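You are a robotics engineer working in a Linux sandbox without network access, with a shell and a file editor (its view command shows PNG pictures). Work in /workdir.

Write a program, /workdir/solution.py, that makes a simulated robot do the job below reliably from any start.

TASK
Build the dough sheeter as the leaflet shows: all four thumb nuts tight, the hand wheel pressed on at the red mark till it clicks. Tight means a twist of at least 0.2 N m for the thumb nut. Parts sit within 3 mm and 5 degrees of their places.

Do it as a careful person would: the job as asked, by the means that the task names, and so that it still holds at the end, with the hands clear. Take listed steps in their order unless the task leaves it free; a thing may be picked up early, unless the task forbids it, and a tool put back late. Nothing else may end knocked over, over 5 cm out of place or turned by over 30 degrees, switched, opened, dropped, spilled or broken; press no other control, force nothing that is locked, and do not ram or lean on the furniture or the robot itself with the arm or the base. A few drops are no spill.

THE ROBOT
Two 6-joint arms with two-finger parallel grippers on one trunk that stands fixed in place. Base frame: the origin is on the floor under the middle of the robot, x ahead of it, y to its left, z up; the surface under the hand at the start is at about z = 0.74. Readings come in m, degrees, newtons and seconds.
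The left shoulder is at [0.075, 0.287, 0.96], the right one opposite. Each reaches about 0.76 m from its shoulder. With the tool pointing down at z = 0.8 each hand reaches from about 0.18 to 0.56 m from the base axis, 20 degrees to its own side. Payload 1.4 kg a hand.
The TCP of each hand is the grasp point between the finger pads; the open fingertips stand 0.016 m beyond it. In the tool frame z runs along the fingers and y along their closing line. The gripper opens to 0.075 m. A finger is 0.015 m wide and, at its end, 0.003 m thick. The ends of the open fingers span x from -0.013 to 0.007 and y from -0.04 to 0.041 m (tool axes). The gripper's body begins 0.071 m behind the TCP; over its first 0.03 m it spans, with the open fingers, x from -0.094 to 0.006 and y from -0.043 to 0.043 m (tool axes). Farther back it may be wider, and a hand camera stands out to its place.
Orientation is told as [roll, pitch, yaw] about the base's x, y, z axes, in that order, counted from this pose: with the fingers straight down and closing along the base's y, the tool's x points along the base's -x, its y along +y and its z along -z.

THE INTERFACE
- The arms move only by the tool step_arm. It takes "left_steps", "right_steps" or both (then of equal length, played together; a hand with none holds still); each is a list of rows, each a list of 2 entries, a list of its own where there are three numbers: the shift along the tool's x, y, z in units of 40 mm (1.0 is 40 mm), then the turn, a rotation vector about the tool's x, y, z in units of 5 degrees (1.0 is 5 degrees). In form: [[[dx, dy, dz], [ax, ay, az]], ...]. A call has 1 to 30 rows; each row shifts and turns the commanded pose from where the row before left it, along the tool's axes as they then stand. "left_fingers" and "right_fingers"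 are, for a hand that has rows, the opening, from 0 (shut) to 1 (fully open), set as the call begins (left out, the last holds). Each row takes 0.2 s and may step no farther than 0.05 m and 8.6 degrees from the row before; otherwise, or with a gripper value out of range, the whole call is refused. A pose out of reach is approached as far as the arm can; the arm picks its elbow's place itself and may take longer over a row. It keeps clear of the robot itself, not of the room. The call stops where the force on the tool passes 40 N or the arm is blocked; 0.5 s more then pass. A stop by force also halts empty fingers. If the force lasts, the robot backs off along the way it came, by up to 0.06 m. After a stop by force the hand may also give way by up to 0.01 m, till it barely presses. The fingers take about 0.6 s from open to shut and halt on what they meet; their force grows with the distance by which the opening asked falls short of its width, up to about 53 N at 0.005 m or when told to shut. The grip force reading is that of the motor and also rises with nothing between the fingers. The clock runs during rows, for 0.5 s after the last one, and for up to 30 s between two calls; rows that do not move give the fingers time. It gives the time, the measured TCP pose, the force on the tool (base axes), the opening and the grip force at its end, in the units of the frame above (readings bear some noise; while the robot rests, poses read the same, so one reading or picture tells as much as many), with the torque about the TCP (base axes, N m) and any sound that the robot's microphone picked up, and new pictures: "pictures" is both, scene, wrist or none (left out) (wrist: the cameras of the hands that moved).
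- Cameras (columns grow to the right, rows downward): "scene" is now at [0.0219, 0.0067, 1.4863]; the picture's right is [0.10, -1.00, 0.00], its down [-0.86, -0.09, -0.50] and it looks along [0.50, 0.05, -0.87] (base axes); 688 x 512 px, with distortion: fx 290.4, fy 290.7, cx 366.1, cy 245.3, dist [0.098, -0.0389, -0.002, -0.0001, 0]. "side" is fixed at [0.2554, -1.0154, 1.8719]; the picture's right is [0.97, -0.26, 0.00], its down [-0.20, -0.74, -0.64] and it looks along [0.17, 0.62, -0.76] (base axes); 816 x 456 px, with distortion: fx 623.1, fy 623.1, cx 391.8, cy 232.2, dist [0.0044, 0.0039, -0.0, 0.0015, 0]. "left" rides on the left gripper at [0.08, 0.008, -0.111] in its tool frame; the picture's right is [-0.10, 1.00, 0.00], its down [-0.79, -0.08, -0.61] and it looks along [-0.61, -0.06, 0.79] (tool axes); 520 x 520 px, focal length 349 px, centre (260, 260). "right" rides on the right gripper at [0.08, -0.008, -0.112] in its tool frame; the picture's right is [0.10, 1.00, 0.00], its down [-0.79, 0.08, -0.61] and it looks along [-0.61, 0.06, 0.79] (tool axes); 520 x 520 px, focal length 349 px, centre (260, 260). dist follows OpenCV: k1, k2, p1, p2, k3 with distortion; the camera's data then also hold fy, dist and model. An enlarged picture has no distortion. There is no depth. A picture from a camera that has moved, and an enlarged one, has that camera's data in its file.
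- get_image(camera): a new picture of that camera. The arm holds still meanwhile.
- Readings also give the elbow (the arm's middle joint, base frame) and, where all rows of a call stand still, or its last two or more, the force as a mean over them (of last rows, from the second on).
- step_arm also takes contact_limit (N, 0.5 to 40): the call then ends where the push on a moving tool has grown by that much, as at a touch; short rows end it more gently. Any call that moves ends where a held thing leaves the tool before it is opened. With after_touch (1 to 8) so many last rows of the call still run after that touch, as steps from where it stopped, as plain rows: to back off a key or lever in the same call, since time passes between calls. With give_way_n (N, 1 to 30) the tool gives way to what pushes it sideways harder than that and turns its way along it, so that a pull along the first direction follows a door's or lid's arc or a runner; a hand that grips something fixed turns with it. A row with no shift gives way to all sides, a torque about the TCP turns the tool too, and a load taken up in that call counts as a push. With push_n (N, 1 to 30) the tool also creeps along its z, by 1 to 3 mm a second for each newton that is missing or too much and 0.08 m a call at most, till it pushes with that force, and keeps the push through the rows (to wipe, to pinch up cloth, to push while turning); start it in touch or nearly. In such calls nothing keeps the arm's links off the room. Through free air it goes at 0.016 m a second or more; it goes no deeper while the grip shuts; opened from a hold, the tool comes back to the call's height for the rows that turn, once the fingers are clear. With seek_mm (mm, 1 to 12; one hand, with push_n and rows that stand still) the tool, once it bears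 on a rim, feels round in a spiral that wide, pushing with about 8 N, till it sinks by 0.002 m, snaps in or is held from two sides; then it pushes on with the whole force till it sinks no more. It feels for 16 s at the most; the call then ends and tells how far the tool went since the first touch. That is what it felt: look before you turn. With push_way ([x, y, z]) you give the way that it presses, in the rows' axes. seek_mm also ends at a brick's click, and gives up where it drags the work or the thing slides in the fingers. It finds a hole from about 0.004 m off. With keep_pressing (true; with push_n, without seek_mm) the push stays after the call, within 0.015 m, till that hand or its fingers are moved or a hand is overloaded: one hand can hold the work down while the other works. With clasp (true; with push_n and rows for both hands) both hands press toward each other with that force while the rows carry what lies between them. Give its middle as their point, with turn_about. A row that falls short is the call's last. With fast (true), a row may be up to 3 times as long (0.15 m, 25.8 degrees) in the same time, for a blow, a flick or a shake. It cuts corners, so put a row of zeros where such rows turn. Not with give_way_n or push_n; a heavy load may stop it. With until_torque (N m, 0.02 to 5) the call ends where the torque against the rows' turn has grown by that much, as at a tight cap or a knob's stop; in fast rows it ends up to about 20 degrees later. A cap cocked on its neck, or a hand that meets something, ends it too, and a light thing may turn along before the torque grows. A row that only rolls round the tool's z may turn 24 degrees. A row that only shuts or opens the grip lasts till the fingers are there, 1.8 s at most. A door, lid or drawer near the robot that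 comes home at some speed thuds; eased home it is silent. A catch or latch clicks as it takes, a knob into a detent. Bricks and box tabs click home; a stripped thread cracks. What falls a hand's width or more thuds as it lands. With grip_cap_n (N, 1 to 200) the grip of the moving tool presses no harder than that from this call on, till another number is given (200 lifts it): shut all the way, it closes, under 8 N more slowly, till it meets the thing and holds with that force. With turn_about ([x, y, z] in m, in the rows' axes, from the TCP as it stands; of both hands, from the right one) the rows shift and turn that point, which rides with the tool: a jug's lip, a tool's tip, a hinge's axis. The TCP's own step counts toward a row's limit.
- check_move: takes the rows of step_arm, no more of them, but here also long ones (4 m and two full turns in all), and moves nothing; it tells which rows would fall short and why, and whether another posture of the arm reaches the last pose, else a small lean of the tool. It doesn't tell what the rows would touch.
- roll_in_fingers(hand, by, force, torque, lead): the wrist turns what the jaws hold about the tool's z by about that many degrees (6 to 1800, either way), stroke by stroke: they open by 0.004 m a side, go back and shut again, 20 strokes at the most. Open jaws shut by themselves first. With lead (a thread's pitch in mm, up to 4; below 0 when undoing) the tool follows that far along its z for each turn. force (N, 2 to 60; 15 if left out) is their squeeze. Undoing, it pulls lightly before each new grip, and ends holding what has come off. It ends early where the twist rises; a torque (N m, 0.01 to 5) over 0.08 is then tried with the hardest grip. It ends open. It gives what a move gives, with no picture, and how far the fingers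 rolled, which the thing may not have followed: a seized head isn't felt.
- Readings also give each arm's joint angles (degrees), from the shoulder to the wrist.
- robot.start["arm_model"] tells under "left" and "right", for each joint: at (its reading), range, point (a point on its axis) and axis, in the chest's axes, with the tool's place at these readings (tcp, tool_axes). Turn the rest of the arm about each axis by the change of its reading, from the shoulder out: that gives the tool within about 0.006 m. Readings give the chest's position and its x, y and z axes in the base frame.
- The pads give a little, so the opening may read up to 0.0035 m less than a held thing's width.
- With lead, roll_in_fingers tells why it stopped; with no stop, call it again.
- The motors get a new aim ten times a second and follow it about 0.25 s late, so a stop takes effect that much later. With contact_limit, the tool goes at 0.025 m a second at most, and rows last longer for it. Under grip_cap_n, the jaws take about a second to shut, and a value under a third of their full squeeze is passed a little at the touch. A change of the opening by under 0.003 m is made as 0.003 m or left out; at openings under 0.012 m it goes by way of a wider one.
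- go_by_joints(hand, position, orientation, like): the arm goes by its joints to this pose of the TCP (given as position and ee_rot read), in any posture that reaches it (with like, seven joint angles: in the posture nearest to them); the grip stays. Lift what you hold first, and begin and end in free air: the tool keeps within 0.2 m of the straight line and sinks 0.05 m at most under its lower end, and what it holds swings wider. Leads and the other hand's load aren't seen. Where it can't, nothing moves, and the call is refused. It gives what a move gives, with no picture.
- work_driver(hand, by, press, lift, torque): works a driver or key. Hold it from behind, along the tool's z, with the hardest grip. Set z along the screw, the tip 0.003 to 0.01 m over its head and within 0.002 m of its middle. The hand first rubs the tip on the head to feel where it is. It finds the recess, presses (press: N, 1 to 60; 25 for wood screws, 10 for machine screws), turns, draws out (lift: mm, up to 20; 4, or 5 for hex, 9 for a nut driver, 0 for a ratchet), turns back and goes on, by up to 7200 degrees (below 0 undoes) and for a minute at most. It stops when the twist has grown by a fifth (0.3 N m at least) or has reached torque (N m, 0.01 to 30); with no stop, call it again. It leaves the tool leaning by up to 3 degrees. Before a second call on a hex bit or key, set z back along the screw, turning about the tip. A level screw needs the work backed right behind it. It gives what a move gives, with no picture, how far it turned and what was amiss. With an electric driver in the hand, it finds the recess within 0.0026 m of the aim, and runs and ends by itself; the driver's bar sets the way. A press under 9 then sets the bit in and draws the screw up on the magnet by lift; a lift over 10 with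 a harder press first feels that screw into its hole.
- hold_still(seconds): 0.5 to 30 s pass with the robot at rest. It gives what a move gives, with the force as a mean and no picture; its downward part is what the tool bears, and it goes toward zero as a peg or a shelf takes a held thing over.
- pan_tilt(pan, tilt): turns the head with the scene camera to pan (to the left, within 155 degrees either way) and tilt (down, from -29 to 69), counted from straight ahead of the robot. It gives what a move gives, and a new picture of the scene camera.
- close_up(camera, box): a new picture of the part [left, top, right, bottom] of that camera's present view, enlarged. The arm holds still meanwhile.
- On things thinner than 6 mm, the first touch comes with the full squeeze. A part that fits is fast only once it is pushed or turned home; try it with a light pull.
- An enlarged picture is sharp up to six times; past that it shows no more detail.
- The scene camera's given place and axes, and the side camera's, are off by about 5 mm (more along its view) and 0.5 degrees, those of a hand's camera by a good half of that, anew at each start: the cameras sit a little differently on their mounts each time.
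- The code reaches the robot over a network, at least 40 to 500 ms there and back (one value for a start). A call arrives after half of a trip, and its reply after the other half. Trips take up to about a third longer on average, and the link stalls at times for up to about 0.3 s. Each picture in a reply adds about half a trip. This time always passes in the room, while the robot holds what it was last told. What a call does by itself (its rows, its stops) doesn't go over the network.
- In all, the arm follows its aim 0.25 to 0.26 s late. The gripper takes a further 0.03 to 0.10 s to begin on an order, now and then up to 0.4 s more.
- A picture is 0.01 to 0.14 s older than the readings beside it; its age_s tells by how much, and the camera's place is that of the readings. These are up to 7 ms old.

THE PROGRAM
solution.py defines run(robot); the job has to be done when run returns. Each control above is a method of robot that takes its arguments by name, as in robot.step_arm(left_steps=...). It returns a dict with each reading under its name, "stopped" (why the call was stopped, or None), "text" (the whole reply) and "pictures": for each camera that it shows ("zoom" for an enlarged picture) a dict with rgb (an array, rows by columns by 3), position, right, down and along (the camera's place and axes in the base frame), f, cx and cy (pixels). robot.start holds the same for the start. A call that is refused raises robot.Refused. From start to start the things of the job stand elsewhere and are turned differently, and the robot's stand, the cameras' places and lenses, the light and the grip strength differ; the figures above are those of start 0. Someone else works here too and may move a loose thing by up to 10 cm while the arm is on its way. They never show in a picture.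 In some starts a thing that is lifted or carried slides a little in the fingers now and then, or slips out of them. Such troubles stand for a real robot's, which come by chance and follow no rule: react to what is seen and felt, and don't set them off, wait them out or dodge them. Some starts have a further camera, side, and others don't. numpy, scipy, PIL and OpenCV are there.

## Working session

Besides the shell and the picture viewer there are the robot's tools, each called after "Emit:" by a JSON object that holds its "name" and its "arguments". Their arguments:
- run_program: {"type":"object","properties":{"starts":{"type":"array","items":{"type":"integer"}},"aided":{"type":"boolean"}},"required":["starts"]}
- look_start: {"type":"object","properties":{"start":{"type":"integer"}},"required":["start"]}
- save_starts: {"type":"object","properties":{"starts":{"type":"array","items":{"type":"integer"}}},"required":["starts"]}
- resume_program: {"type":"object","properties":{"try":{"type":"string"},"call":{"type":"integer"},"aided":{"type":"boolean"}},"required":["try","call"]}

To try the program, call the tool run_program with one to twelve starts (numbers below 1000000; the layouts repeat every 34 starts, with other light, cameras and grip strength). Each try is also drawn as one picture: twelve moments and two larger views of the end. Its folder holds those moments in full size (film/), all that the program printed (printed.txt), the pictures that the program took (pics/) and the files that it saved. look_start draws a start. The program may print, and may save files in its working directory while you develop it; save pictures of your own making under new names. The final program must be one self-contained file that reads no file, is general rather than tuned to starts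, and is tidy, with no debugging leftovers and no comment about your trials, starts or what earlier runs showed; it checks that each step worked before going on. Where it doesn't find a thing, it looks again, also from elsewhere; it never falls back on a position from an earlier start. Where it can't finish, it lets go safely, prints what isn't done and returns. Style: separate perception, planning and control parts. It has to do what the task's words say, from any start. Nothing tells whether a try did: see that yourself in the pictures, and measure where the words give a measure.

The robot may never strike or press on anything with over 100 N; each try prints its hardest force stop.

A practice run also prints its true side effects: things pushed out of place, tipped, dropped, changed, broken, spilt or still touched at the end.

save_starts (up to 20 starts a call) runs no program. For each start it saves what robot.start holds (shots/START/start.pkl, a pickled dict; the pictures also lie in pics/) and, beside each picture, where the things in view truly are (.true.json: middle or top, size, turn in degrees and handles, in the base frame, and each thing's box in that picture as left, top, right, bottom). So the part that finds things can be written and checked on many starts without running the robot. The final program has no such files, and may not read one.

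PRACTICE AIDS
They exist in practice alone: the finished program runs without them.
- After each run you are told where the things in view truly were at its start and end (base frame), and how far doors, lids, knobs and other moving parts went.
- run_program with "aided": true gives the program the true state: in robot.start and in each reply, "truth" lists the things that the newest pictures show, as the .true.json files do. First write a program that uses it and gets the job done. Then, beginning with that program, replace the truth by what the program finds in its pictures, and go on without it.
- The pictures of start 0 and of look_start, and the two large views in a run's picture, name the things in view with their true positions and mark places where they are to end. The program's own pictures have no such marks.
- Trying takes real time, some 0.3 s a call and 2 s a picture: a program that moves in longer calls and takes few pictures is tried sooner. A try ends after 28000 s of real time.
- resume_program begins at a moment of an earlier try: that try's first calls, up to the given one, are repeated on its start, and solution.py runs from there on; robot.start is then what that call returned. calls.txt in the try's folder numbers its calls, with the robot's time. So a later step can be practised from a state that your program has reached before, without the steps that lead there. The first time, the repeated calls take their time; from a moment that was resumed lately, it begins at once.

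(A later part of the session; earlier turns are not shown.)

```bash
cd /workdir; cat src/i_job.py; cat dev/harness.py dev/main_dev.py dev/mk.sh dev/lg.sh dev/p1.py dev/core.py dev/ov.py
```

```text
# ======================================================================================
# The job
# ======================================================================================

HEAD_VIEWS = ((8, 56), (-4, 50), (20, 60))
GRIP_SHARE = 0.4
LONG_PARTS = ('plain', 'drive', 'board', 'guard')
SURVEY_SPOTS = list(itertools.product((0.35, 0.62), (0.58, 0.28, -0.04, -0.36)))


def parking_joints(hand):
    return np.array([87 * SIDE[hand], -7, 106, 80, 0, 0]) * DEG


class Workshop:
    """The arms and what is known of the table, with the moves that all steps have in common."""

    def __init__(self, robot):
        self.link = Link(robot)
        self.arms = {hand: Arm(self.link, hand) for hand in SIDE}
        self.models = {hand: arm.model for hand, arm in self.arms.items()}
        self.head, self.world = HeadEye(), World(None)

    def travel(self, arm, joints, opening=None):
        load = carry(arm.grip, sparse_skin(arm.part.shape)) if arm.part else None
        widest = max(arm.opening, opening or 0)
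        route = plan_route(arm.model, Terrain(self.world.standing()), arm.joints, joints, widest, load)
        stopped = arm.swing(route, 0.6 if arm.part else 0.9, opening=opening)
        if stopped:
            raise Setback(stopped)

    def park(self, arm):
        joints = parking_joints(arm.hand)
        if np.abs(arm.joints - joints).max() > 10 * DEG:
            self.travel(arm, joints)

    def survey_views(self, pan, tilt):
        for arm in self.arms.values():
            self.park(arm)
        self.head.whole = View(self.link.call('pan_tilt', pan=pan, tilt=tilt)['pictures']['scene'])
        return [self.head_view((x, y, TABLE_Z), 0.3) for x, y in SURVEY_SPOTS]

    def head_view(self, point, half):
        picture = self.link.call('close_up', camera='scene', box=self.head.box(point, half))['pictures']['zoom']
        return self.head.view(picture, [(hand, arm.model.chain(arm.joints), arm.opening) for hand, arm in self.arms.items()])

    def first_survey(self):
        views = self.survey_views(*HEAD_VIEWS[0])
        survey = Survey(views)
        self.world.outline = survey.outline
        leaflet = survey.find_leaflet()
        if leaflet is not None:
            self.world.add('leaflet', leaflet)
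        for kind, count in KIT.items():
            for pose in survey.find(kind, count, [part.body for part in self.world.parts]):
                self.world.add(kind, pose)
        parts = self.world.parts
        slack = [(0.01, 0.01, 0.01, 0.03, 0.03, 0.03) if part.kind == 'leaflet' else (0.01, 0.01, 0, 0, 0, 0.05) for part in parts]
        fit = fit_edges(views, [part.body for part in parts], (), views[0].pose, [0.005] * 3 + [0.009] * 3, slack, spreads=(3, 2, 1.3))
        for part, pose in zip(parts, fit.poses):
            part.pose = pose
        self.head.correct(fit.motion)

    def add_cradle(self):
        rollers = self.world.of_kind('plain') + self.world.of_kind('drive')
        if len(rollers) == 2:
            self.world.add('cradle', flat(*np.mean([roller.at[:2] for roller in rollers], 0), yaw_of(rollers[1].pose)))

    def picture(self, arm):
        reply = self.link.call('get_image', camera=arm.hand)
        return dict(self.link.reading, pictures=reply['pictures'])

    def look(self, arm, focus=None, reading=None, slip=SMALL_SLIP, twice=False):
        """Takes a picture with a hand's camera, and if asked with the head's too, and learns from it.

        The view that it gives tells how well each part was borne out.
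        """
        view = arm.eye.view(reading or self.picture(arm))
        arm.eye.hide_hand(view)
        standing = self.world.standing()

        def held():
            return [(arm.part.shape, view.pose @ inverse(arm.eye.mount) @ arm.grip)] if arm.part else []

        def weigh(views):
            near = [part.body for part in standing if part.kind == 'base' or part.state == 'mounted']
            view.shares[arm.part], grip = arm.eye.weigh_grip(views, arm.part, arm.grip, near, slip)
            if view.shares[arm.part] > GRIP_SHARE:
                arm.grip = grip

        if arm.part:
            weigh([view])
        view.located = arm.eye.locate(view, standing, held(), focus)
        if arm.part and twice:
            second = self.head_view(held()[0][1][:3, 3], 0.21)
            if place_camera(second, standing, held(), HeadEye.DOUBT):
                weigh([view, second])
            view.second = second
        return view

    def calibrate(self, arm):
        """Looks at the table from several postures, to learn the errors of the arm and of its camera's mount."""
        side, readings = SIDE[arm.hand], []
        for x, y, z, yaw, tilt in ((0.40, 0.30, 0.96, -10, 8), (0.44, 0.16, 0.96, -70, 15), (0.46, 0.36, 0.94, 55, 20)):
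            pose = frame((x, side * y + 0.08 * (side < 0), z), tool_turned(side * yaw * DEG, tilt * DEG))
            self.travel(arm, arm.model.joints_for(pose)[0], FULL_OPENING)
            readings.append(self.picture(arm))
        arm.eye.calibrate(readings)
        for reading in readings:
            arm.model.travel(np.ones(6))
            self.look(arm, reading=reading)
        arm.calibrated = True

    def use(self, hand):
        """The arm of that side, ready for work, with the other one out of its way."""
        for other in self.arms.values():
            if other.hand != hand:
                self.park(other)
        if not self.arms[hand].calibrated:
            self.calibrate(self.arms[hand])
        return self.arms[hand]

    def hover(self, arm, pose, heights, opening=None):
        """Brings the tool over a pose, at the first of the heights that the arm reaches with some room."""
        q, room = arm.model.joints_for(np.array([shifted(pose, height * UP) for height in heights]))
        self.travel(arm, q[np.argmax(np.minimum(room, 0.3))], opening)

    def lift(self, arm, heights=(0.05, 0.035, 0.025, 0.015), pace=0.3):
        poses = np.array([shifted(arm.pose, height * UP) for height in heights])
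        stopped = arm.glide(poses[np.argmax(np.minimum(arm.model.joints_for(poses)[1], 0.1))], pace)
        if stopped:
            raise Setback(stopped)

    def take(self, arm, part, leg):
        """Grips the part as planned and lifts it; gives False where it has to be planned anew."""
        planned, grasp = part.pose, inverse(part.pose) @ leg.lying @ leg.grasp.pose
        opening = min(leg.grasp.width + FINGER_GAP, FULL_OPENING)
        self.hover(arm, part.pose @ grasp, (0.07, 0.05, LIFT), opening)
        for height in (0.016, None):
            if self.look(arm, part).shares.get(part, 0) < FOUND_SHARE:
                raise Setback('not there')
            shift, turn = gap_between(planned, part.pose)
            if shift > 6 * MM or turn > 6 * DEG:
                return False
            if height:
                arm.glide(shifted(part.pose @ grasp, height * UP))
        arm.glide(part.pose @ grasp, 0.2)
        arm.settle(part.pose @ grasp, 0.7 * MM, 2)
        arm.set_opening(0)
        if not -4.5 * MM < arm.opening - leg.grasp.width < 2 * MM:
            raise Setback('the grip closed on something else')
        arm.part, arm.grip, part.state = part, inverse(arm.pose) @ part.pose, 'held'
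        arm.grip[1, 3] = inverse(grasp)[1, 3]
        self.lift(arm)
        arm.model.loosen(1.5)
        if self.look(arm, slip=FRESH_SLIP).shares[part] < GRIP_SHARE:
            raise Setback('not in the hand')
        return True

    def let_go(self, arm, pose, state, gap=RELEASE_GAP):
        part = arm.part
        arm.set_opening(arm.opening + gap + 1.5 * MM)
        arm.part, part.pose, part.state = None, pose, state
        arm.model.loosen(1.5)

    def align(self, arm, pose, within=0.6 * MM, tries=4):
        """Brings the held part to a pose, by sight."""
        for k in range(tries):
            view = self.look(arm, slip=FRESH_SLIP if k == 0 else SMALL_SLIP, twice=arm.part.kind in LONG_PARTS)
            if view.shares[arm.part] < GRIP_SHARE:
                raise Setback('not in the hand')
            shift, turn = gap_between(arm.pose @ arm.grip, pose)
            if shift < 1.3 * within and turn < within / 0.06:
                return
            arm.settle(pose @ inverse(arm.grip), within)

    def put_down(self, arm, spot):
        part = arm.part
        self.hover(arm, spot @ inverse(arm.grip), (LIFT, 0.025))
        self.look(arm)
        arm.glide(shifted(spot, 6 * MM * UP) @ inverse(arm.grip))
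        self.look(arm)
        arm.glide(spot @ inverse(arm.grip), 0.1)
        at = arm.pose @ arm.grip
        self.let_go(arm, flat(*at[:2, 3], yaw_of(at)), 'loose', FINGER_GAP)
        self.lift(arm)

    def lower_onto(self, arm, seat, leg):
        """Lowers the held part onto its studs or pins, or into its notches."""
        part, goal = arm.part, leg.goal
        meets = {'board': PIN_TOP - POST_TOP, 'plain': 28, 'drive': 28}.get(part.kind, STUD_TOP - seat.poses[0][2, 3] / MM) * MM
        offset = np.zeros(3)

        def at_height(height):
            return shifted(goal, offset + height * UP)

        def height():
            return (arm.pose @ arm.grip)[2, 3] - goal[2, 3] - offset[2]

        self.travel(arm, arm.model.joints_for(shifted(goal, seat.entry) @ inverse(arm.grip))[0])
        if seat.entry[2] > meets + 0.02:
            self.look(arm)
            arm.glide(at_height(meets + 8 * MM) @ inverse(arm.grip))
        for k in range(5):
            self.align(arm, at_height(meets + 4 * MM))
            for stop in [h for h in (meets - 11 * MM, meets - 45 * MM) if h > leg.drop + 4 * MM] + [leg.drop]:
                stopped = arm.glide(at_height(stop) @ inverse(arm.grip), 0.15, contact_limit=15)
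                view = self.look(arm)
                if stopped or height() > stop + 3 * MM:
                    break
            else:
                break
            ray = (arm.pose @ arm.grip)[:3, 3] - view.pose[:3, 3]
            offset += ray / ray[2] * (height() - meets + 0.5 * MM)
            print('stuck', seat.name, offset / MM)
            arm.glide(at_height(meets + 4 * MM) @ inverse(arm.grip))
        else:
            raise Setback('stuck')
        self.let_go(arm, goal, 'mounted')
        self.lift(arm)
        self.look(arm)

    def mount(self, seat):
        for _ in range(6):
            legs = [(Planner(self.world, self.models, part).next_leg(seat), part) for part in self.world.of_kind(seat.kind, 'loose')]
            leg, part = min(legs, key=lambda pair: pair[0].cost if pair[0] else np.inf)
            if leg is None:
                raise Setback('no way')
            arm = self.use(leg.hand)
            if not self.take(arm, part, leg):
                continue
            if not leg.final:
                self.put_down(arm, leg.goal)
                continue
            return self.lower_onto(arm, seat, leg)
import os
os.environ['OMP_NUM_THREADS']=os.environ['OPENBLAS_NUM_THREADS']='1'
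from core import *
import core, traceback
cv2.setNumThreads(1)
LOG=open('log.txt','a',buffering=1); N=dict(calls=0,looks=0)
TRUTH=[]
def log(*a): print(*a,file=LOG)
def f(v,k=1,n=1): return '['+' '.join('%.*f'%(n,x*k) for x in np.ravel(v))+']'
def tw(t): return f(t[:3],1e3)+f(t[3:],1/DEG)
_call=Link.call
def call(self,control,**a):
    try: r=_call(self,control,**a)
    except Setback as e: log('REFUSED',e); raise
    N['calls']+=1
    if r.get('truth') and control=='get_image': TRUTH[:]=r['truth']
    if control not in('get_image','close_up','pan_tilt'):
        h=a.get('hand') or ('right' if 'right_steps' in a else 'left'); o={k:(round(v,3) if isinstance(v,float) else v) for k,v in a.items() if 'steps' not in k and v is not None}
        log('  #%d %.0fs %s %s n%d'%(N['calls'],r['time_s'],h[0],control[:4],len(a.get(h+'_steps',()))),f(r[h+'_position'],1e3),f(r[h+'_ee_rot']),'F',f(r[h+'_wrist_force'],1,0),'T',f(r[h+'_torque'],1,2),'w%.1f g%.0f'%(r[h+'_gripper_width']*1e3,r[h+'_grasp_force']),o or '',r['stopped'] or '',
            {k:v for k,v in r.items() if not k.startswith(('left','right','chest','head')) and k not in('stopped','text','time_s','pictures','truth')} or '')
        open('texts.txt','a').write('#%d %s\n'%(N['calls'],r['text']))
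    return r
Link.call=call
_glide=Arm.glide
def glide(self,pose,*a,**k):
    t0=twist_between(self.pose,pose); r=_glide(self,pose,*a,**k); log('     glide',tw(t0),'left',tw(twist_between(self.pose,pose))); return r
Arm.glide=glide
_look=Workshop.look
def look(self,arm,focus=None,*a,**k):
    p0=arm.pose; g0=arm.grip; f0=focus.pose if focus else None
    v=_look(self,arm,focus,*a,**k); N['looks']+=1
    s='  look%d %s ok%d tool%s'%(N['looks'],arm.hand[0],v.located,tw(twist_between(p0,arm.pose)))
    if arm.part: s+=' grip%.2f%s'%(v.shares[arm.part],tw(twist_between(g0,arm.grip)))
    if focus: s+=' focus%.2f%s'%(v.shares.get(focus,-1),tw(twist_between(f0,focus.pose)))
    P=arm.part or focus or N.get('last')
    if P is not None and TRUTH and not isinstance(P,dict):
        c=carry(arm.pose@arm.grip if arm.part else P.pose,(P.shape.low+P.shape.high)/2)
        T=[t for t in TRUTH if KIND.get(t['name'])==P.kind]
        if T: t=min(T,key=lambda t:np.linalg.norm(t['centre']-c)); s+=' EST-TRUE%s ray%s'%(f(c-t['centre'],1e3),f(unit(c-v.pose[:3,3]),1,2))+(' tilt%s'%t['tilt'] if t.get('tilt') else '')
    N['last']=P
    log(s,'low:',' '.join('%s%.2f'%(p.kind[:3],x) for p,x in v.shares.items() if x<0.5))
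    B=[p.body for p in self.world.standing()]; H=[(arm.part.shape,v.pose@inverse(arm.eye.mount)@arm.grip)] if arm.part else []
    im=draw(v,B,H); im=draw(v,H,(),im=im,col=(255,0,255)) if H else im
    os.makedirs('ov',exist_ok=True); cv2.imwrite('ov/%03d.jpg'%N['looks'],im[...,::-1])
    if hasattr(v,'second'):
        u=v.second; im=draw(u,B,H); im=draw(u,H,B,im=im,col=(255,0,255)); im[cv2.resize(u.blind.astype(np.uint8),None,fx=2,fy=2)>0]//=2; cv2.imwrite('ov/h%03d.jpg'%N['looks'],im[...,::-1])
    return v
Workshop.look=look
def traced(name):
    fn=getattr(Workshop,name)
    def g(self,*a,**k):
        log(name.upper(),*[x.hand if isinstance(x,Arm) else x.kind+f(x.at,1e3,0) if isinstance(x,Part) else x.name if isinstance(x,Seat) else 'cost%.1f drop%.0f final%d grasp%s'%(x.cost,x.drop*1e3,x.final,f(x.grasp.pose[:3,3],1e3,0)+f(x.grasp.pose[:3,2],1,2)) if isinstance(x,Leg) else '' for x in a])
        try: return fn(self,*a,**k)
        except Setback as e: log('SETBACK in',name,e); raise
    setattr(Workshop,name,g)
for n in ('take','put_down','lower_onto','mount','calibrate','drag','screw_on','press_on','recover','find_again','resurvey'):
    if hasattr(Workshop,n): traced(n)
def save(w,tag):
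    st=dict(outline=w.world.outline,parts=[(p.kind,p.pose,p.state) for p in w.world.parts],N={k:v for k,v in N.items() if k!='last'},head=w.head,
        arms={h:(a.model.errors,a.model.covariance,a.eye.told,a.eye.mount,a.calibrated,w.world.parts.index(a.part) if a.part else None,a.grip) for h,a in w.arms.items()})
    st['head']=(w.head.whole.__dict__,w.head.error); pickle.dump(st,open('ck_%s.pkl'%tag,'wb')); log('CHECKPOINT',tag,'call',N['calls'])
def load(robot,path):
    st=pickle.load(open(path,'rb')); N.update(st['N'])
    s0=pickle.load(open('/workdir/shots/0/start.pkl','rb'))
    class R0: start=s0
    w=Workshop(R0); w.link.robot=robot
    w.link.reading=robot.start if 'left_position' in robot.start else None
    if w.link.reading is None: w.link.call('hold_still',seconds=0.5)
    w.world.outline=st['outline']; w.head.whole=View.__new__(View); w.head.whole.__dict__,w.head.error=st['head']
    for k,p,s in st['parts']: w.world.add(k,p).state=s
    for h,a in w.arms.items():
        a.model.errors,a.model.covariance,a.eye.told,a.eye.mount,a.calibrated,i,a.grip=st['arms'][h]; a.part=None if i is None else w.world.parts[i]
    return w
def snap(w,name,at=None,half=0.16):
    whole=View(w.link.call('get_image',camera='scene')['pictures']['scene']); at=w.world.base.at+[0,0,.05] if at is None else at
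    hf=half*whole.f/0.8*whole.size/whole.size[0]*1.3; m=whole.project(at)
    z=w.link.call('close_up',camera='scene',box=[int(v) for v in np.r_[m-hf,m+hf]])['pictures']['zoom']; cv2.imwrite(name+'.jpg',z['rgb'][...,::-1])
import sys
sys.path.insert(0,'/workdir/dev')
from harness import *
def run(robot):
    w=Workshop(robot)
    for a in w.arms.values():
        q=a.joints.copy(); q[1]-=12*DEG; q[3]=min(q[3]+12*DEG,85*DEG)
        a.swing([a.joints,q,parking_joints(a.hand)])
    w.first_survey(); w.add_cradle()
    pickle.dump((w.world.outline,[(p.kind,p.pose) for p in w.world.parts]),open('world.pkl','wb'))
    try:
        for i,st in enumerate(leaflet_steps()[:13]):
            save(w,i); w.mount(st)
        save(w,i+1)
    except Setback as e: print('setback',i,e)
    snap(w,'end')
#!/bin/bash
# mk.sh RUN CK END : resume script
R=$(ls -d /workdir/runs/$1* | tail -1)
cat > /workdir/solution.py <<F
import sys
sys.path.insert(0,'/workdir/dev')
from harness import *
def run(robot):
    w=load(robot,'$R/ck_$2.pkl')
    try:
        for i,st in list(enumerate(leaflet_steps()))[$2:$3]:
            save(w,i); w.mount(st)
        save(w,i+1)
    except Setback as e: print('setback',i,e)
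    snap(w,'end')
F
echo $(basename $R) $(grep "CHECKPOINT $2 " $R/log.txt | head -1)
#!/bin/bash
# lg.sh RUN FROM TO : compact log between two patterns
R=$(ls -d /workdir/runs/$1* | tail -1)
awk -v a="$2" -v b="$3" '$0~a{p=1} p{print} p&&b!=""&&$0~b&&$0!~a{exit}' $R/log.txt | sed -E "s/ ray\[[^]]*\]//; s/ low: *$//; s/'//g; s/(left|right)_fingers/f/; s/  +/ /g; s/-0\.0\b/0/g; s/\b0\.0\b/0/g" | cut -c1-${4:-190}
from core import *
W=pickle.load(open('/tmp/worlds.pkl','rb'))
def world(s):
    w=World(np.array([(0.2,-0.6),(0.2,0.75),(0.95,0.75),(0.95,-0.6)],np.float32))
    f=sorted(glob.glob(f'/workdir/runs/*_start{s}/world.pkl'))
    if f: w.outline,L=pickle.load(open(f[-1],'rb'))
    else: L=W[s] if s in W else truth(s)
    for k,p in L:
        if k!='cradle': w.add(k,p)
    return w
if __name__=='__main__':
  for s in map(int,sys.argv[1:]):
    w=world(s); M={h:ArmModel(h) for h in SIDE}; out=[]; t0=time.time()
    for st in leaflet_steps():
        c=w.of_kind(st.kind,'loose')
        if not c: continue
        legs=[(Planner(w,M,p).next_leg(st),p) for p in c]
        leg,p=min(legs,key=lambda l:l[0].cost if l[0] else 99); o=st.kind[:3]+':'
        for k in range(3):
            if leg is None:
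                P=Planner(w,M,p); o+='NONE(%.2f,%.2f,%s%s)'%(*p.at[:2],'' if any(np.isfinite(P.picks(h)[0]).any() for h in SIDE) else 'P','' if any(np.isfinite(P.mounts(h,st)[0]).any() for h in SIDE) else 'M'); p.pose=w.base.pose@st.poses[0]; break
            p.pose=leg.goal; o+=leg.hand[0].upper()+('' if leg.grasp.firm else '*')
            if leg.final: o+='%.1f'%leg.cost+('v%d'%(leg.drop*1e3) if leg.drop else ''); break
            leg=Planner(w,M,p).next_leg(st)
        p.state='mounted'; out.append(o)
    print(s,w.base.at[:2].round(2),' '.join(out),'%.0fs'%(time.time()-t0))
import sys,os,pickle,time
sys.path[:0]=['/workdir/src','/workdir/dev']
import glob
exec(compile(''.join(open(f).read() for f in sorted(glob.glob('/workdir/src/*.py'))),'/workdir/dev/_all.py','exec'))
open('/workdir/dev/_all.py','w').write(''.join(open(f).read() for f in sorted(glob.glob('/workdir/src/*.py'))))
from sheet import sheet
np.set_printoptions(precision=4,suppress=True,linewidth=170)
def draw(view,bodies,others=(),k=2,im=None,col=(0,255,0)):
    if im is None: im=cv2.resize(view.rgb,None,fx=k,fy=k,interpolation=cv2.INTER_CUBIC)
    p,t,_=view.visible_edges(bodies,others,most=5000)
    for u in view.project(p): cv2.circle(im,tuple(np.rint(((u+0.5)*k-0.5)*16).astype(int).tolist()),12,col,-1,cv2.LINE_AA,4)
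    return im
import json
KIND={'sheeter base':'base','bearing block':'block','gap spacer':'spacer','clamp bar':'clamp','dough board':'board','plain roller':'plain','drive roller':'drive','roller guard':'guard','thumb nut':'nut','hand wheel':'wheel'}
def truth(s):
    th={}
    for f in glob.glob(f'/workdir/shots/{s}/pics/*.true.json'):
        for t in json.load(open(f))['things']: th[(t['name'],tuple(t['centre']))]=t
    out=[]
    for (n,c),t in sorted(th.items()):
        k=KIND[n]; a=(t['yaw']+(0 if k in('board','guard') else 90))*DEG
        p=flat(c[0],c[1],a,0.766 if k in('plain','drive') else 0.74)
        if k=='drive': p=p@frame((-0.0145,0,0))
        out.append((k,p))
    return out
import sys,cv2,glob
from sheet import sheet
d=sorted(glob.glob('/workdir/runs/'+sys.argv[1]+'*'))[-1]; a=sys.argv[2:]
ims=[cv2.imread(f'{d}/ov/{int(k):03d}.jpg')[:800,120:920,::-1] if k.isdigit() else cv2.imread(f'{d}/{k}')[...,::-1] for k in a]
sheet(ims,a,min(len(a),3) if len(a)!=4 else 2,{1:800,2:700,4:560}.get(len(a),480))
```

```bash
cd /workdir; cat dev/xlib.py; cat solution.py; ls runs runs/019_start11 | head -80; cat /tmp/far.py
```

```text
import numpy as np, cv2, time, pickle
from scipy.spatial.transform import Rotation as Rot
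np.set_printoptions(precision=4,suppress=True,linewidth=160)
R0=np.diag([-1.,1,-1])
def Rof(rpy): return Rot.from_euler('xyz',rpy,degrees=True).as_matrix()@R0
def rpy(R): return Rot.from_matrix(R@R0).as_euler('xyz',degrees=True)
def rows(p,R,p1,R1,n=None,step=0.04):
    rv=Rot.from_matrix(R.T@R1).as_rotvec()
    if n is None: n=int(max(1,np.ceil(np.linalg.norm(p1-p)/step),np.ceil(np.degrees(np.linalg.norm(rv))/8)))
    out=[];Rc=R
    for i in range(n):
        out.append([[float(x) for x in Rc.T@(p1-p)/n/0.04],[float(x) for x in np.degrees(rv/n)/5]])
        Rc=Rc@Rot.from_rotvec(rv/n).as_matrix()
    return out
class X:
    def __init__(s,robot):
        s.robot=robot; s.r=robot.start; s.log=[]
    def pose(s,h): return np.array(s.r[h+'_position']),Rof(s.r[h+'_ee_rot'])
    def go(s,h,p,e,fingers=None,step=0.04,**kw):
        p0,Ra=s.pose(h)
        a={h+'_steps':rows(p0,Ra,np.array(p,float),Rof(e) if np.ndim(e)==1 else e,step=step)}
        if fingers is not None: a[h+'_fingers']=fingers
        s.r=s.robot.step_arm(**a,**kw); s.show(h,p); return s.r
    def show(s,h,p=None):
        r=s.r
        print(h,r['time_s'],'to',p,'at',r[h+'_position'],r[h+'_ee_rot'],'F',r[h+'_wrist_force'],'w',r[h+'_gripper_width'],r[h+'_grasp_force'],r['stopped'])
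    def park(s):
        a={}
        for h,sg in (('left',1),('right',-1)):
            a[h+'_steps']=rows(*s.pose(h),np.array([0.22,sg*0.55,1.02]),Rof([0,0,sg*50]),15)
        s.r=s.robot.step_arm(**a)
    def zoom(s,cam,pic,P,half):
        u,v=px(pic,P)
        H,W=pic['rgb'].shape[:2]
        hw,hh=half,half*H/W
        u=min(max(u,hw),W-hw); v=min(max(v,hh),H-hh)
        return s.robot.close_up(camera=cam,box=[int(u-hw),int(v-hh),int(u+hw),int(v+hh)])['pictures']['zoom']
def px(pic,P):
    d=np.array(P)-pic['position']; z=d@pic['along']
    return pic['cx']+pic['f']*(d@pic['right'])/z, pic['cy']+pic['f']*(d@pic['down'])/z
from kin import fk,ik,canon,margin
def jrows(h,r,p,R,n=None):
    a0=canon(h,r[h+'_joint angles']); a1=ik(h,np.array(p,float),R)
    for n in ([n] if n else range(1,31)):
        P=[fk(h,a0+(a1-a0)*k/n) for k in range(n+1)]
        out=[rows(*P[k],*P[k+1],1)[0] for k in range(n)]
        if max(np.linalg.norm(o[0])*0.04/0.045 for o in out)<1 and max(np.linalg.norm(o[1])*5/8 for o in out)<1: break
    return out
import sys
sys.path.insert(0,'/workdir/dev')
from harness import *
def tr(w,arm,at):
    w.picture(arm); log('T',[(t['name'][:6],t['centre'],t['yaw'],t['tilt']) for t in TRUTH if np.linalg.norm(np.array(t['centre'])-at)<0.12])
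def tip_pose(point,rot):
    P=hand_points('right',0)[:,:]@rot.T; F=P[hand_points('right',0)[:,2]>0.01]; low=F[F[:,2]<F[:,2].min()+0.5*MM].mean(0)
    return frame(point-low,rot)
def run(robot):
    w=load(robot,'/workdir/runs/021_start2/ck_d1.pkl'); arm=w.arms['right']
    part=max(w.world.of_kind('spacer'),key=lambda p:p.at[0]); r=unit((part.at-arm_root('right'))*(1,1,0))
    def push(n,v,k):
        R=read_pose('right',w.link.reading)[:3,:3]
        arm.step([[(R.T@v/0.04).tolist(),[0,0,0]]]*k,push_n=n,push_way=(R.T@-UP).tolist())
    rot=arm.pose[:3,:3]; p=tip_pose(carry(part.pose,(-16*MM,0,8*MM))+r*0.002,rot)
    arm.glide(shifted(p,2*MM*UP),0.1)
    push(8,0*r,10); tr(w,arm,part.at); push(8,-r*0.003,7); tr(w,arm,part.at)
    w.lift(arm); w.lift(arm); w.look(arm,part); 
    az=np.arctan2(r[1],r[0]); rot=rot_z(az)@rot_y(-55*DEG)@rot_z(-95*DEG)@TOOL_DOWN
    p=tip_pose(carry(part.pose,(0,0,8*MM))+r*0.024,rot); log(arm.model.joints_for(p)[1])
    arm.glide(shifted(p,0.02*UP)); w.look(arm,part); arm.glide(p,0.1); arm.settle(p,1*MM,2); tr(w,arm,part.at); snap(w,'a',part.at,0.08)
    push(3,0*r,10); tr(w,arm,part.at)
    for k in range(1,4):
        push(3,-r*0.004,7); tr(w,arm,part.at)
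    w.lift(arm)
runs:
002_start1
003_start0
004_start0
005_start0
006_start0
007_start12
007_start14
007_start2
007_start7
008_start12
009_start1
009_start11
010_start11
011_start1
011_start11
012_start11
013_start0
014_start11
015_start11
016_start11
017_start11
018_start11
019_start11
020_start11
021_start2
022_start2
023_start2

runs/019_start11:
a.jpg
calls.txt
ck_w0.pkl
ck_w1.pkl
film
film.png
log.txt
ov
pics
printed.txt
solution.py
texts.txt
import sys; sys.path.insert(0,'/workdir/dev')
from p1 import *
M={h:ArmModel(h) for h in SIDE}
for s in range(20):
    w=world(s); o=[]
    for p in w.parts:
        if p.kind in('base','leaflet'): continue
        d={h:np.linalg.norm(p.at[:2]-arm_root(h)[:2]) for h in SIDE}; h=min(d,key=d.get)
        if d[h]>0.56:
            P=Planner(w,M,p); ok=any(np.isfinite(P.picks(k)[0]).any() for k in SIDE)
            r=p.at-arm_root(h)
            if not ok: o.append('%s(%.2f,%.2f) d%.3f a%d'%(p.kind,*p.at[:2],d[h],wrapped(yaw_of(p.pose)-np.arctan2(r[1],r[0]),np.pi)/DEG))
    print(s,w.base.at[:2].round(2),int(yaw_of(w.base.pose)/DEG),len(w.parts),o)
```

```bash
cd /workdir; ls /tmp/*.pkl shots; python dev/p1.py 0 1 2 3 4 5 6 7 8 9 2>&1 | cut -c1-330
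```

```text
/tmp/camposes.pkl
/tmp/fobs.pkl
/tmp/gb.pkl
/tmp/mounts.pkl
/tmp/poses.pkl
/tmp/worlds.pkl

shots:
0
1
10
11
12
13
14
15
16
17
18
19
2
3
4
5
6
7
8
9
0 [0.45 0.02] blo:R2.3v23 blo:R1.5v21 pla:L0.3 boa:L*L1.9 boa:R*R1.6 spa:R2.3v17 spa:R3.5v18 blo:R0.9v0 blo:R0.2v1 dri:L0.1 cla:R2.1v12 cla:R1.4v12 gua:L0.2 nut:L1.6 nut:R1.6 5s
1 [0.46 0.12] blo:L1.5v21 blo:R1.9v28 pla:L0.3 boa:L*L1.6 boa:R*L1.6 spa:RL1.1v16 spa:R1.3v16 blo:L0.7 blo:R0.5 dri:L0.1 cla:RL1.3v12 cla:R1.5v12 gua:L0.4 nut:L1.6 nut:L1.6 nut:L1.7 nut:L1.6 whe:R1.3 10s
2 [0.45 0.22] blo:L1.5v21 blo:L1.6v21 pla:L0.3 boa:L2.1 boa:L*L1.6 spa:L1.1v16 spa:NONE(0.73,-0.04,P) blo:RL0.3 blo:R1.0 dri:L0.1 cla:L1.7v11 cla:L2.2v12 gua:L0.4 nut:L1.6 nut:L1.6 nut:L1.7 nut:L1.6 whe:R0.7 6s
3 [0.48 0.07] blo:RL1.5v21 blo:R1.7v21 pla:L0.7 boa:R*L1.5v0 boa:L*L1.6 spa:L1.3v16 spa:R1.3v16 blo:RL0.3 blo:R1.2 dri:L0.2 cla:RL1.4v12 cla:R1.5v12 gua:L0.4 nut:L1.6 nut:L1.8 11s
4 [0.45 0.17] blo:L1.5v21 blo:L1.6v21 pla:L0.3 boa:L*L1.6 boa:L*L1.6 spa:L2.7v15 spa:R1.9v17 blo:L1.9v1 blo:R0.6v0 dri:L0.1 cla:RL1.3v12 cla:R2.7v12 gua:NONE(0.53,0.60,P) nut:L1.6 nut:L1.6 6s
5 [0.51 0.19] blo:L1.5v21 blo:R2.4v23 pla:L0.5 boa:L*L2.2 boa:R*L1.6 spa:L2.8v18 spa:NONE(0.76,-0.13,P) blo:RL0.3 blo:R1.1 dri:L0.1 cla:L1.8v12 cla:L2.2v12 gua:L0.5 nut:L1.6 nut:L1.7 6s
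6 [0.4  0.18] blo:L1.5v21 blo:R2.0v27 pla:L0.3 boa:L1.2v0 boa:L2.2 spa:L1.3v16 spa:R1.7v16 blo:L1.6 blo:R0.6 dri:L0.1 cla:RL1.4v12 cla:NONE(0.61,-0.20,P) gua:L0.5 nut:L1.6 nut:L1.7 5s
7 [0.41 0.14] blo:L1.5v21 blo:R1.5v21 pla:L0.3 boa:L1.3v0 boa:R2.9 spa:RL1.1v16 spa:NONE(0.64,-0.04,P) blo:L0.3 blo:R0.3 dri:L0.1 cla:L2.2v12 cla:R1.4v12 gua:L0.1 nut:L1.6 nut:L1.6 nut:L1.6 nut:L1.7 whe:R0.5 4s
8 [0.44 0.04] blo:R3.2v12 blo:R1.5v21 pla:L0.3 boa:R*R1.4v0 boa:L*L1.6 spa:R3.1v15 spa:R1.3v16 blo:R2.4 blo:R0.3 dri:L0.2 cla:R3.0v12 cla:R1.4v12 gua:L0.1 nut:L1.6 nut:L1.8 7s
9 [0.46 0.08] blo:RL1.5v21 blo:R1.5v21 pla:L0.7 boa:L3.5 boa:R*R1.7 spa:L1.7v16 spa:R1.3v16 blo:RL0.3 blo:R0.4v1 dri:L0.1 cla:RL1.3v12 cla:NONE(0.61,-0.24,P) gua:L0.1 nut:L1.6 nut:L1.7 8s
```

```bash
cd /workdir; for r in 017 018 019 020; do echo "== $r"; cat runs/${r}_*/solution.py; done; tail -30 runs/020*/log.txt | cut -c1-220; grep -h "out of reach" runs/*/texts.txt | head -3
```

```text
== 017
import sys
sys.path.insert(0,'/workdir/dev')
from harness import *
def nut(w,arm):
    w.picture(arm); log('NUT',[(t['centre'],t['yaw'],t['tilt']) for t in TRUTH if t['name']=='thumb nut' and t['centre'][2]>0.8])
def stroke(arm,centre,angle,dz,n=None,**k):
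    p=arm.pose; P=np.array([frame(centre+dz*t*UP,rot_z(angle*t))@frame(-centre)@p for t in np.linspace(0,1,13)])
    return arm.follow(arm.model.joints_for(P)[0],0.9,**k)
def run(robot):
    w=load(robot,'/workdir/runs/014_start11/ck_13.pkl')
    st=leaflet_steps()[14+2]   # near stud on the left side
    legs=[(Planner(w.world,w.models,p).next_leg(st),p) for p in w.world.of_kind('nut','loose')]
    leg,part=min(legs,key=lambda l:l[0].cost); arm=w.use(leg.hand)
    w.take(arm,part,leg)
    goal=leg.goal
    w.travel(arm,arm.model.joints_for(shifted(goal,st.entry)@inverse(arm.grip))[0])
    w.align(arm,shifted(goal,20*MM*UP))
    save(w,'n0')
    for h in (17,15,13.5,12):
        arm.glide(shifted(goal,h*MM*UP)@inverse(arm.grip),0.1)
        w.look(arm); log('height',f((arm.pose@arm.grip)[:3,3]-goal[:3,3],1e3)); nut(w,arm)
    save(w,'n1')
    for k in range(3):
        stroke(arm,goal[:3,3],-30*DEG,0); nut(w,arm)
    arm.set_opening(0.034); nut(w,arm)
    save(w,'n2')
    for k in range(4):
        stroke(arm,goal[:3,3],90*DEG,0); arm.set_opening(0); stroke(arm,goal[:3,3],-90*DEG,-0.3*MM); arm.set_opening(0.034); nut(w,arm)
    save(w,'n3')
== 018
import sys
sys.path.insert(0,'/workdir/dev')
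from harness import *
def nut(w,arm):
    w.picture(arm); log('NUT',[(t['centre'],t['yaw'],t['tilt']) for t in TRUTH if t['name']=='thumb nut' and t['centre'][2]>0.8])
def stroke(arm,p,centre,a0,a1,dz,opening,pace=0.9,**k):
    P=np.array([frame(centre+dz*UP,rot_z(a))@frame(-centre)@p for a in np.linspace(a0,a1,13)])
    q=arm.model.joints_for(P)[0]; n=max(1,int(np.ceil(abs(a1-a0)/(8*DEG*pace))))
    q=np.column_stack([np.interp(np.linspace(0,12,n+1),np.arange(13),c) for c in q.T])[1:]
    return arm.step([STILL]+rows_through([read_pose(arm.hand,arm.link.reading),*arm_chain(arm.hand,q).tool]),opening,**k)
def run(robot):
    w=load(robot,'/workdir/runs/017_start11/ck_n3.pkl'); arm=w.arms['left']
    st=leaflet_steps()[16]; c=(w.world.base.pose@st.poses[0])[:3,3]
    p=frame(np.r_[c[:2],arm.pose[2,3]],tool_turned(-124*DEG))
    dz=-5*MM; a=0
    for k in range(24):
        stroke(arm,p,c,0,150*DEG,dz,0.034); s=stroke(arm,p,c,150*DEG,0,dz,0,until_torque=0.3); dz-=0.5*MM
        if k%3==0 or s: nut(w,arm)
        if s: break
    save(w,'t')
    for k in range(10):
        arm.step([[[0,0,0],[0,0,0.6]],STILL,STILL])
        if k%3==0: nut(w,arm)
    arm.set_opening(0.034); nut(w,arm)
== 019
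import sys
sys.path.insert(0,'/workdir/dev')
from harness import *
def tr(w,arm):
    log('T',[(t['name'][:6],t['centre'],t['yaw'],t['tilt']) for t in TRUTH if t['name'] in('hand wheel','sheeter base','drive roller')])
def run(robot):
    w=load(robot,'/workdir/runs/018_start11/ck_t.pkl'); arm=w.arms['left']
    st=leaflet_steps()[16]
    w.let_go(arm,w.world.base.pose@st.poses[0],'mounted'); w.lift(arm); w.look(arm)
    st=leaflet_steps()[17]; part=w.world.of_kind('wheel')[0]
    for _ in range(3):
        leg=Planner(w.world,w.models,part).next_leg(st); arm=w.use(leg.hand)
        if w.take(arm,part,leg): break
    save(w,'w0')
    goal=leg.goal; way=-unit(w.world.base.pose[:3,:3]@st.entry); log(goal,way,leg.grasp.pose)
    w.travel(arm,arm.model.joints_for(shifted(goal,-32*MM*way)@inverse(arm.grip))[0])
    w.look(arm,twice=True); tr(w,arm); snap(w,'a')
    w.align(arm,shifted(goal,-24*MM*way)); tr(w,arm)
    w.look(arm,twice=True)
    save(w,'w1')
== 020
import sys
sys.path.insert(0,'/workdir/dev')
from harness import *
def tr(w,arm):
    log('T',[(t['name'][:6],t['centre'],t['yaw'],t['tilt']) for t in TRUTH if t['name'] in('hand wheel','sheeter base','drive roller')])
def run(robot):
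    w=load(robot,'/workdir/runs/019_start11/ck_w1.pkl'); arm=w.arms['right']
    st=leaflet_steps()[17]; part=arm.part
    G=w.world.base.pose@st.poses; goal=min(G,key=lambda g:gap_between(g,arm.pose@arm.grip)[1]); way=-unit(w.world.base.pose[:3,:3]@st.entry)
    for d in (-21,-18,-15,-12,-9,-6,-3,0,3,6,9,12):
        s=arm.glide(shifted(goal,d*MM*way)@inverse(arm.grip),0.1)
        t=w.link.reading['text']; log([l for l in t.split('\n') if 'heard' in l])
        w.look(arm); tr(w,arm); log('at',d,f(inverse(w.world.base.pose)[:3,:3]@((arm.pose@arm.grip)[:3,3]-goal[:3,3]),1e3))
        if 'click' in t or s: break
    snap(w,'a')
    save(w,'w2')
     glide [-0.4 3.1 0.3][0.3 0.0 0.0] left [0.1 0.3 0.4][0.2 -0.5 0.3]
[]
  look162 r ok1 tool[0.2 -0.2 -0.0][0.0 0.0 -0.0] grip0.73[-0.1 -0.0 0.2][0.0 -0.3 -0.1] low: lea0.27
T [('sheete', [0.398, 0.169, 0.804], -94.0, 0), ('drive ', [0.397, 0.157, 0.824], 176.0, 90)]
at 0 [0.3 -0.2 -0.5]
  #544 933s r step n1 [387.1 19.0 826.2] [-14.4 -69.1 99.8] F [-2 -9 2] T [0.17 0.02 0.24] w27.2 g55   
     glide [0.1 3.2 0.5][-0.1 -0.4 0.4] left [0.4 2.1 0.8][-0.1 -0.3 0.1]
[]
  look163 r ok1 tool[0.3 -0.2 0.2][0.0 -0.0 -0.0] grip0.73[-0.2 0.0 -0.0][0.0 -0.4 -0.1] low: lea0.29
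T [('sheete', [0.398, 0.169, 0.804], -94.0, 0), ('drive ', [0.397, 0.157, 0.824], 176.0, 90)]
at 3 [0.2 0.7 -0.3]
  #546 935s r step n4 [386.5 21.1 825.9] [-13.5 -68.7 99.2] F [-4 -20 8] T [0.23 -0.03 0.25] w27.2 g55   
     glide [0.3 5.3 0.6][-0.5 -0.2 0.2] left [0.9 3.3 0.8][-0.0 -0.4 -0.0]
[]
  look164 r ok1 tool[0.2 0.0 0.1][0.0 -0.1 -0.0] grip0.69[-0.3 0.1 0.5][0.0 -0.2 -0.0] low: lea0.08
T [('sheete', [0.398, 0.169, 0.804], -94.0, 0), ('drive ', [0.397, 0.157, 0.824], 176.0, 90)]
at 6 [-0.5 3.3 -0.5]
  #548 937s r step n4 [386.5 23.5 826.2] [-12.0 -68.1 97.9] F [-5 -31 14] T [0.30 -0.07 0.34] w27.2 g55   {'heard': 'snap'}
     glide [0.9 5.6 0.7][-0.3 -0.3 -0.0] left [0.9 3.3 0.4][0.4 -0.8 -0.1]
['heard: snap']
  look165 r ok1 tool[0.3 0.0 0.3][0.0 -0.0 -0.0] grip0.64[-0.2 0.2 -0.0][-0.1 -0.2 -0.1] low: lea0.06 boa0.30
T [('sheete', [0.398, 0.169, 0.804], -94.0, 0), ('drive ', [0.397, 0.157, 0.824], 176.0, 90)]
at 9 [-0.6 5.8 -0.2]
  #550 939s r step n4 [387.5 21.1 826.2] [-10.2 -67.9 95.8] F [0 -9 5] T [0.12 0.06 0.09] w27.2 g56  stopped in row 3 (right hand): the force on the tool passed its limit at 44 N (the readings are from after the stop); t
     glide [0.9 6.2 0.1][0.2 -0.7 -0.2] left [-0.0 8.5 -0.1][0.4 -1.3 0.2]
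[]
  look166 r ok1 tool[-0.0 -0.1 -0.1][-0.0 0.0 -0.0] grip0.64[-0.1 0.1 -0.1][-0.0 -0.3 -0.1] low: lea0.23
T [('sheete', [0.398, 0.169, 0.804], -94.0, 0), ('drive ', [0.397, 0.157, 0.824], 176.0, 90)]
at 12 [0.6 3.3 -0.1]
CHECKPOINT w2 call 553
left hand out of reach, approached as far as the arm can: row 5 (row 5: the arm would meet the robot's body; short by 0.011 m and 0.0 degrees)
left hand out of reach, approached as far as the arm can: row 2 (row 2: the arm would meet the robot's body; short by 0.005 m and 0.0 degrees)
left hand out of reach, approached as far as the arm can: row 2 (row 2: the arm would meet the robot's body; short by 0.006 m and 0.0 degrees)
```

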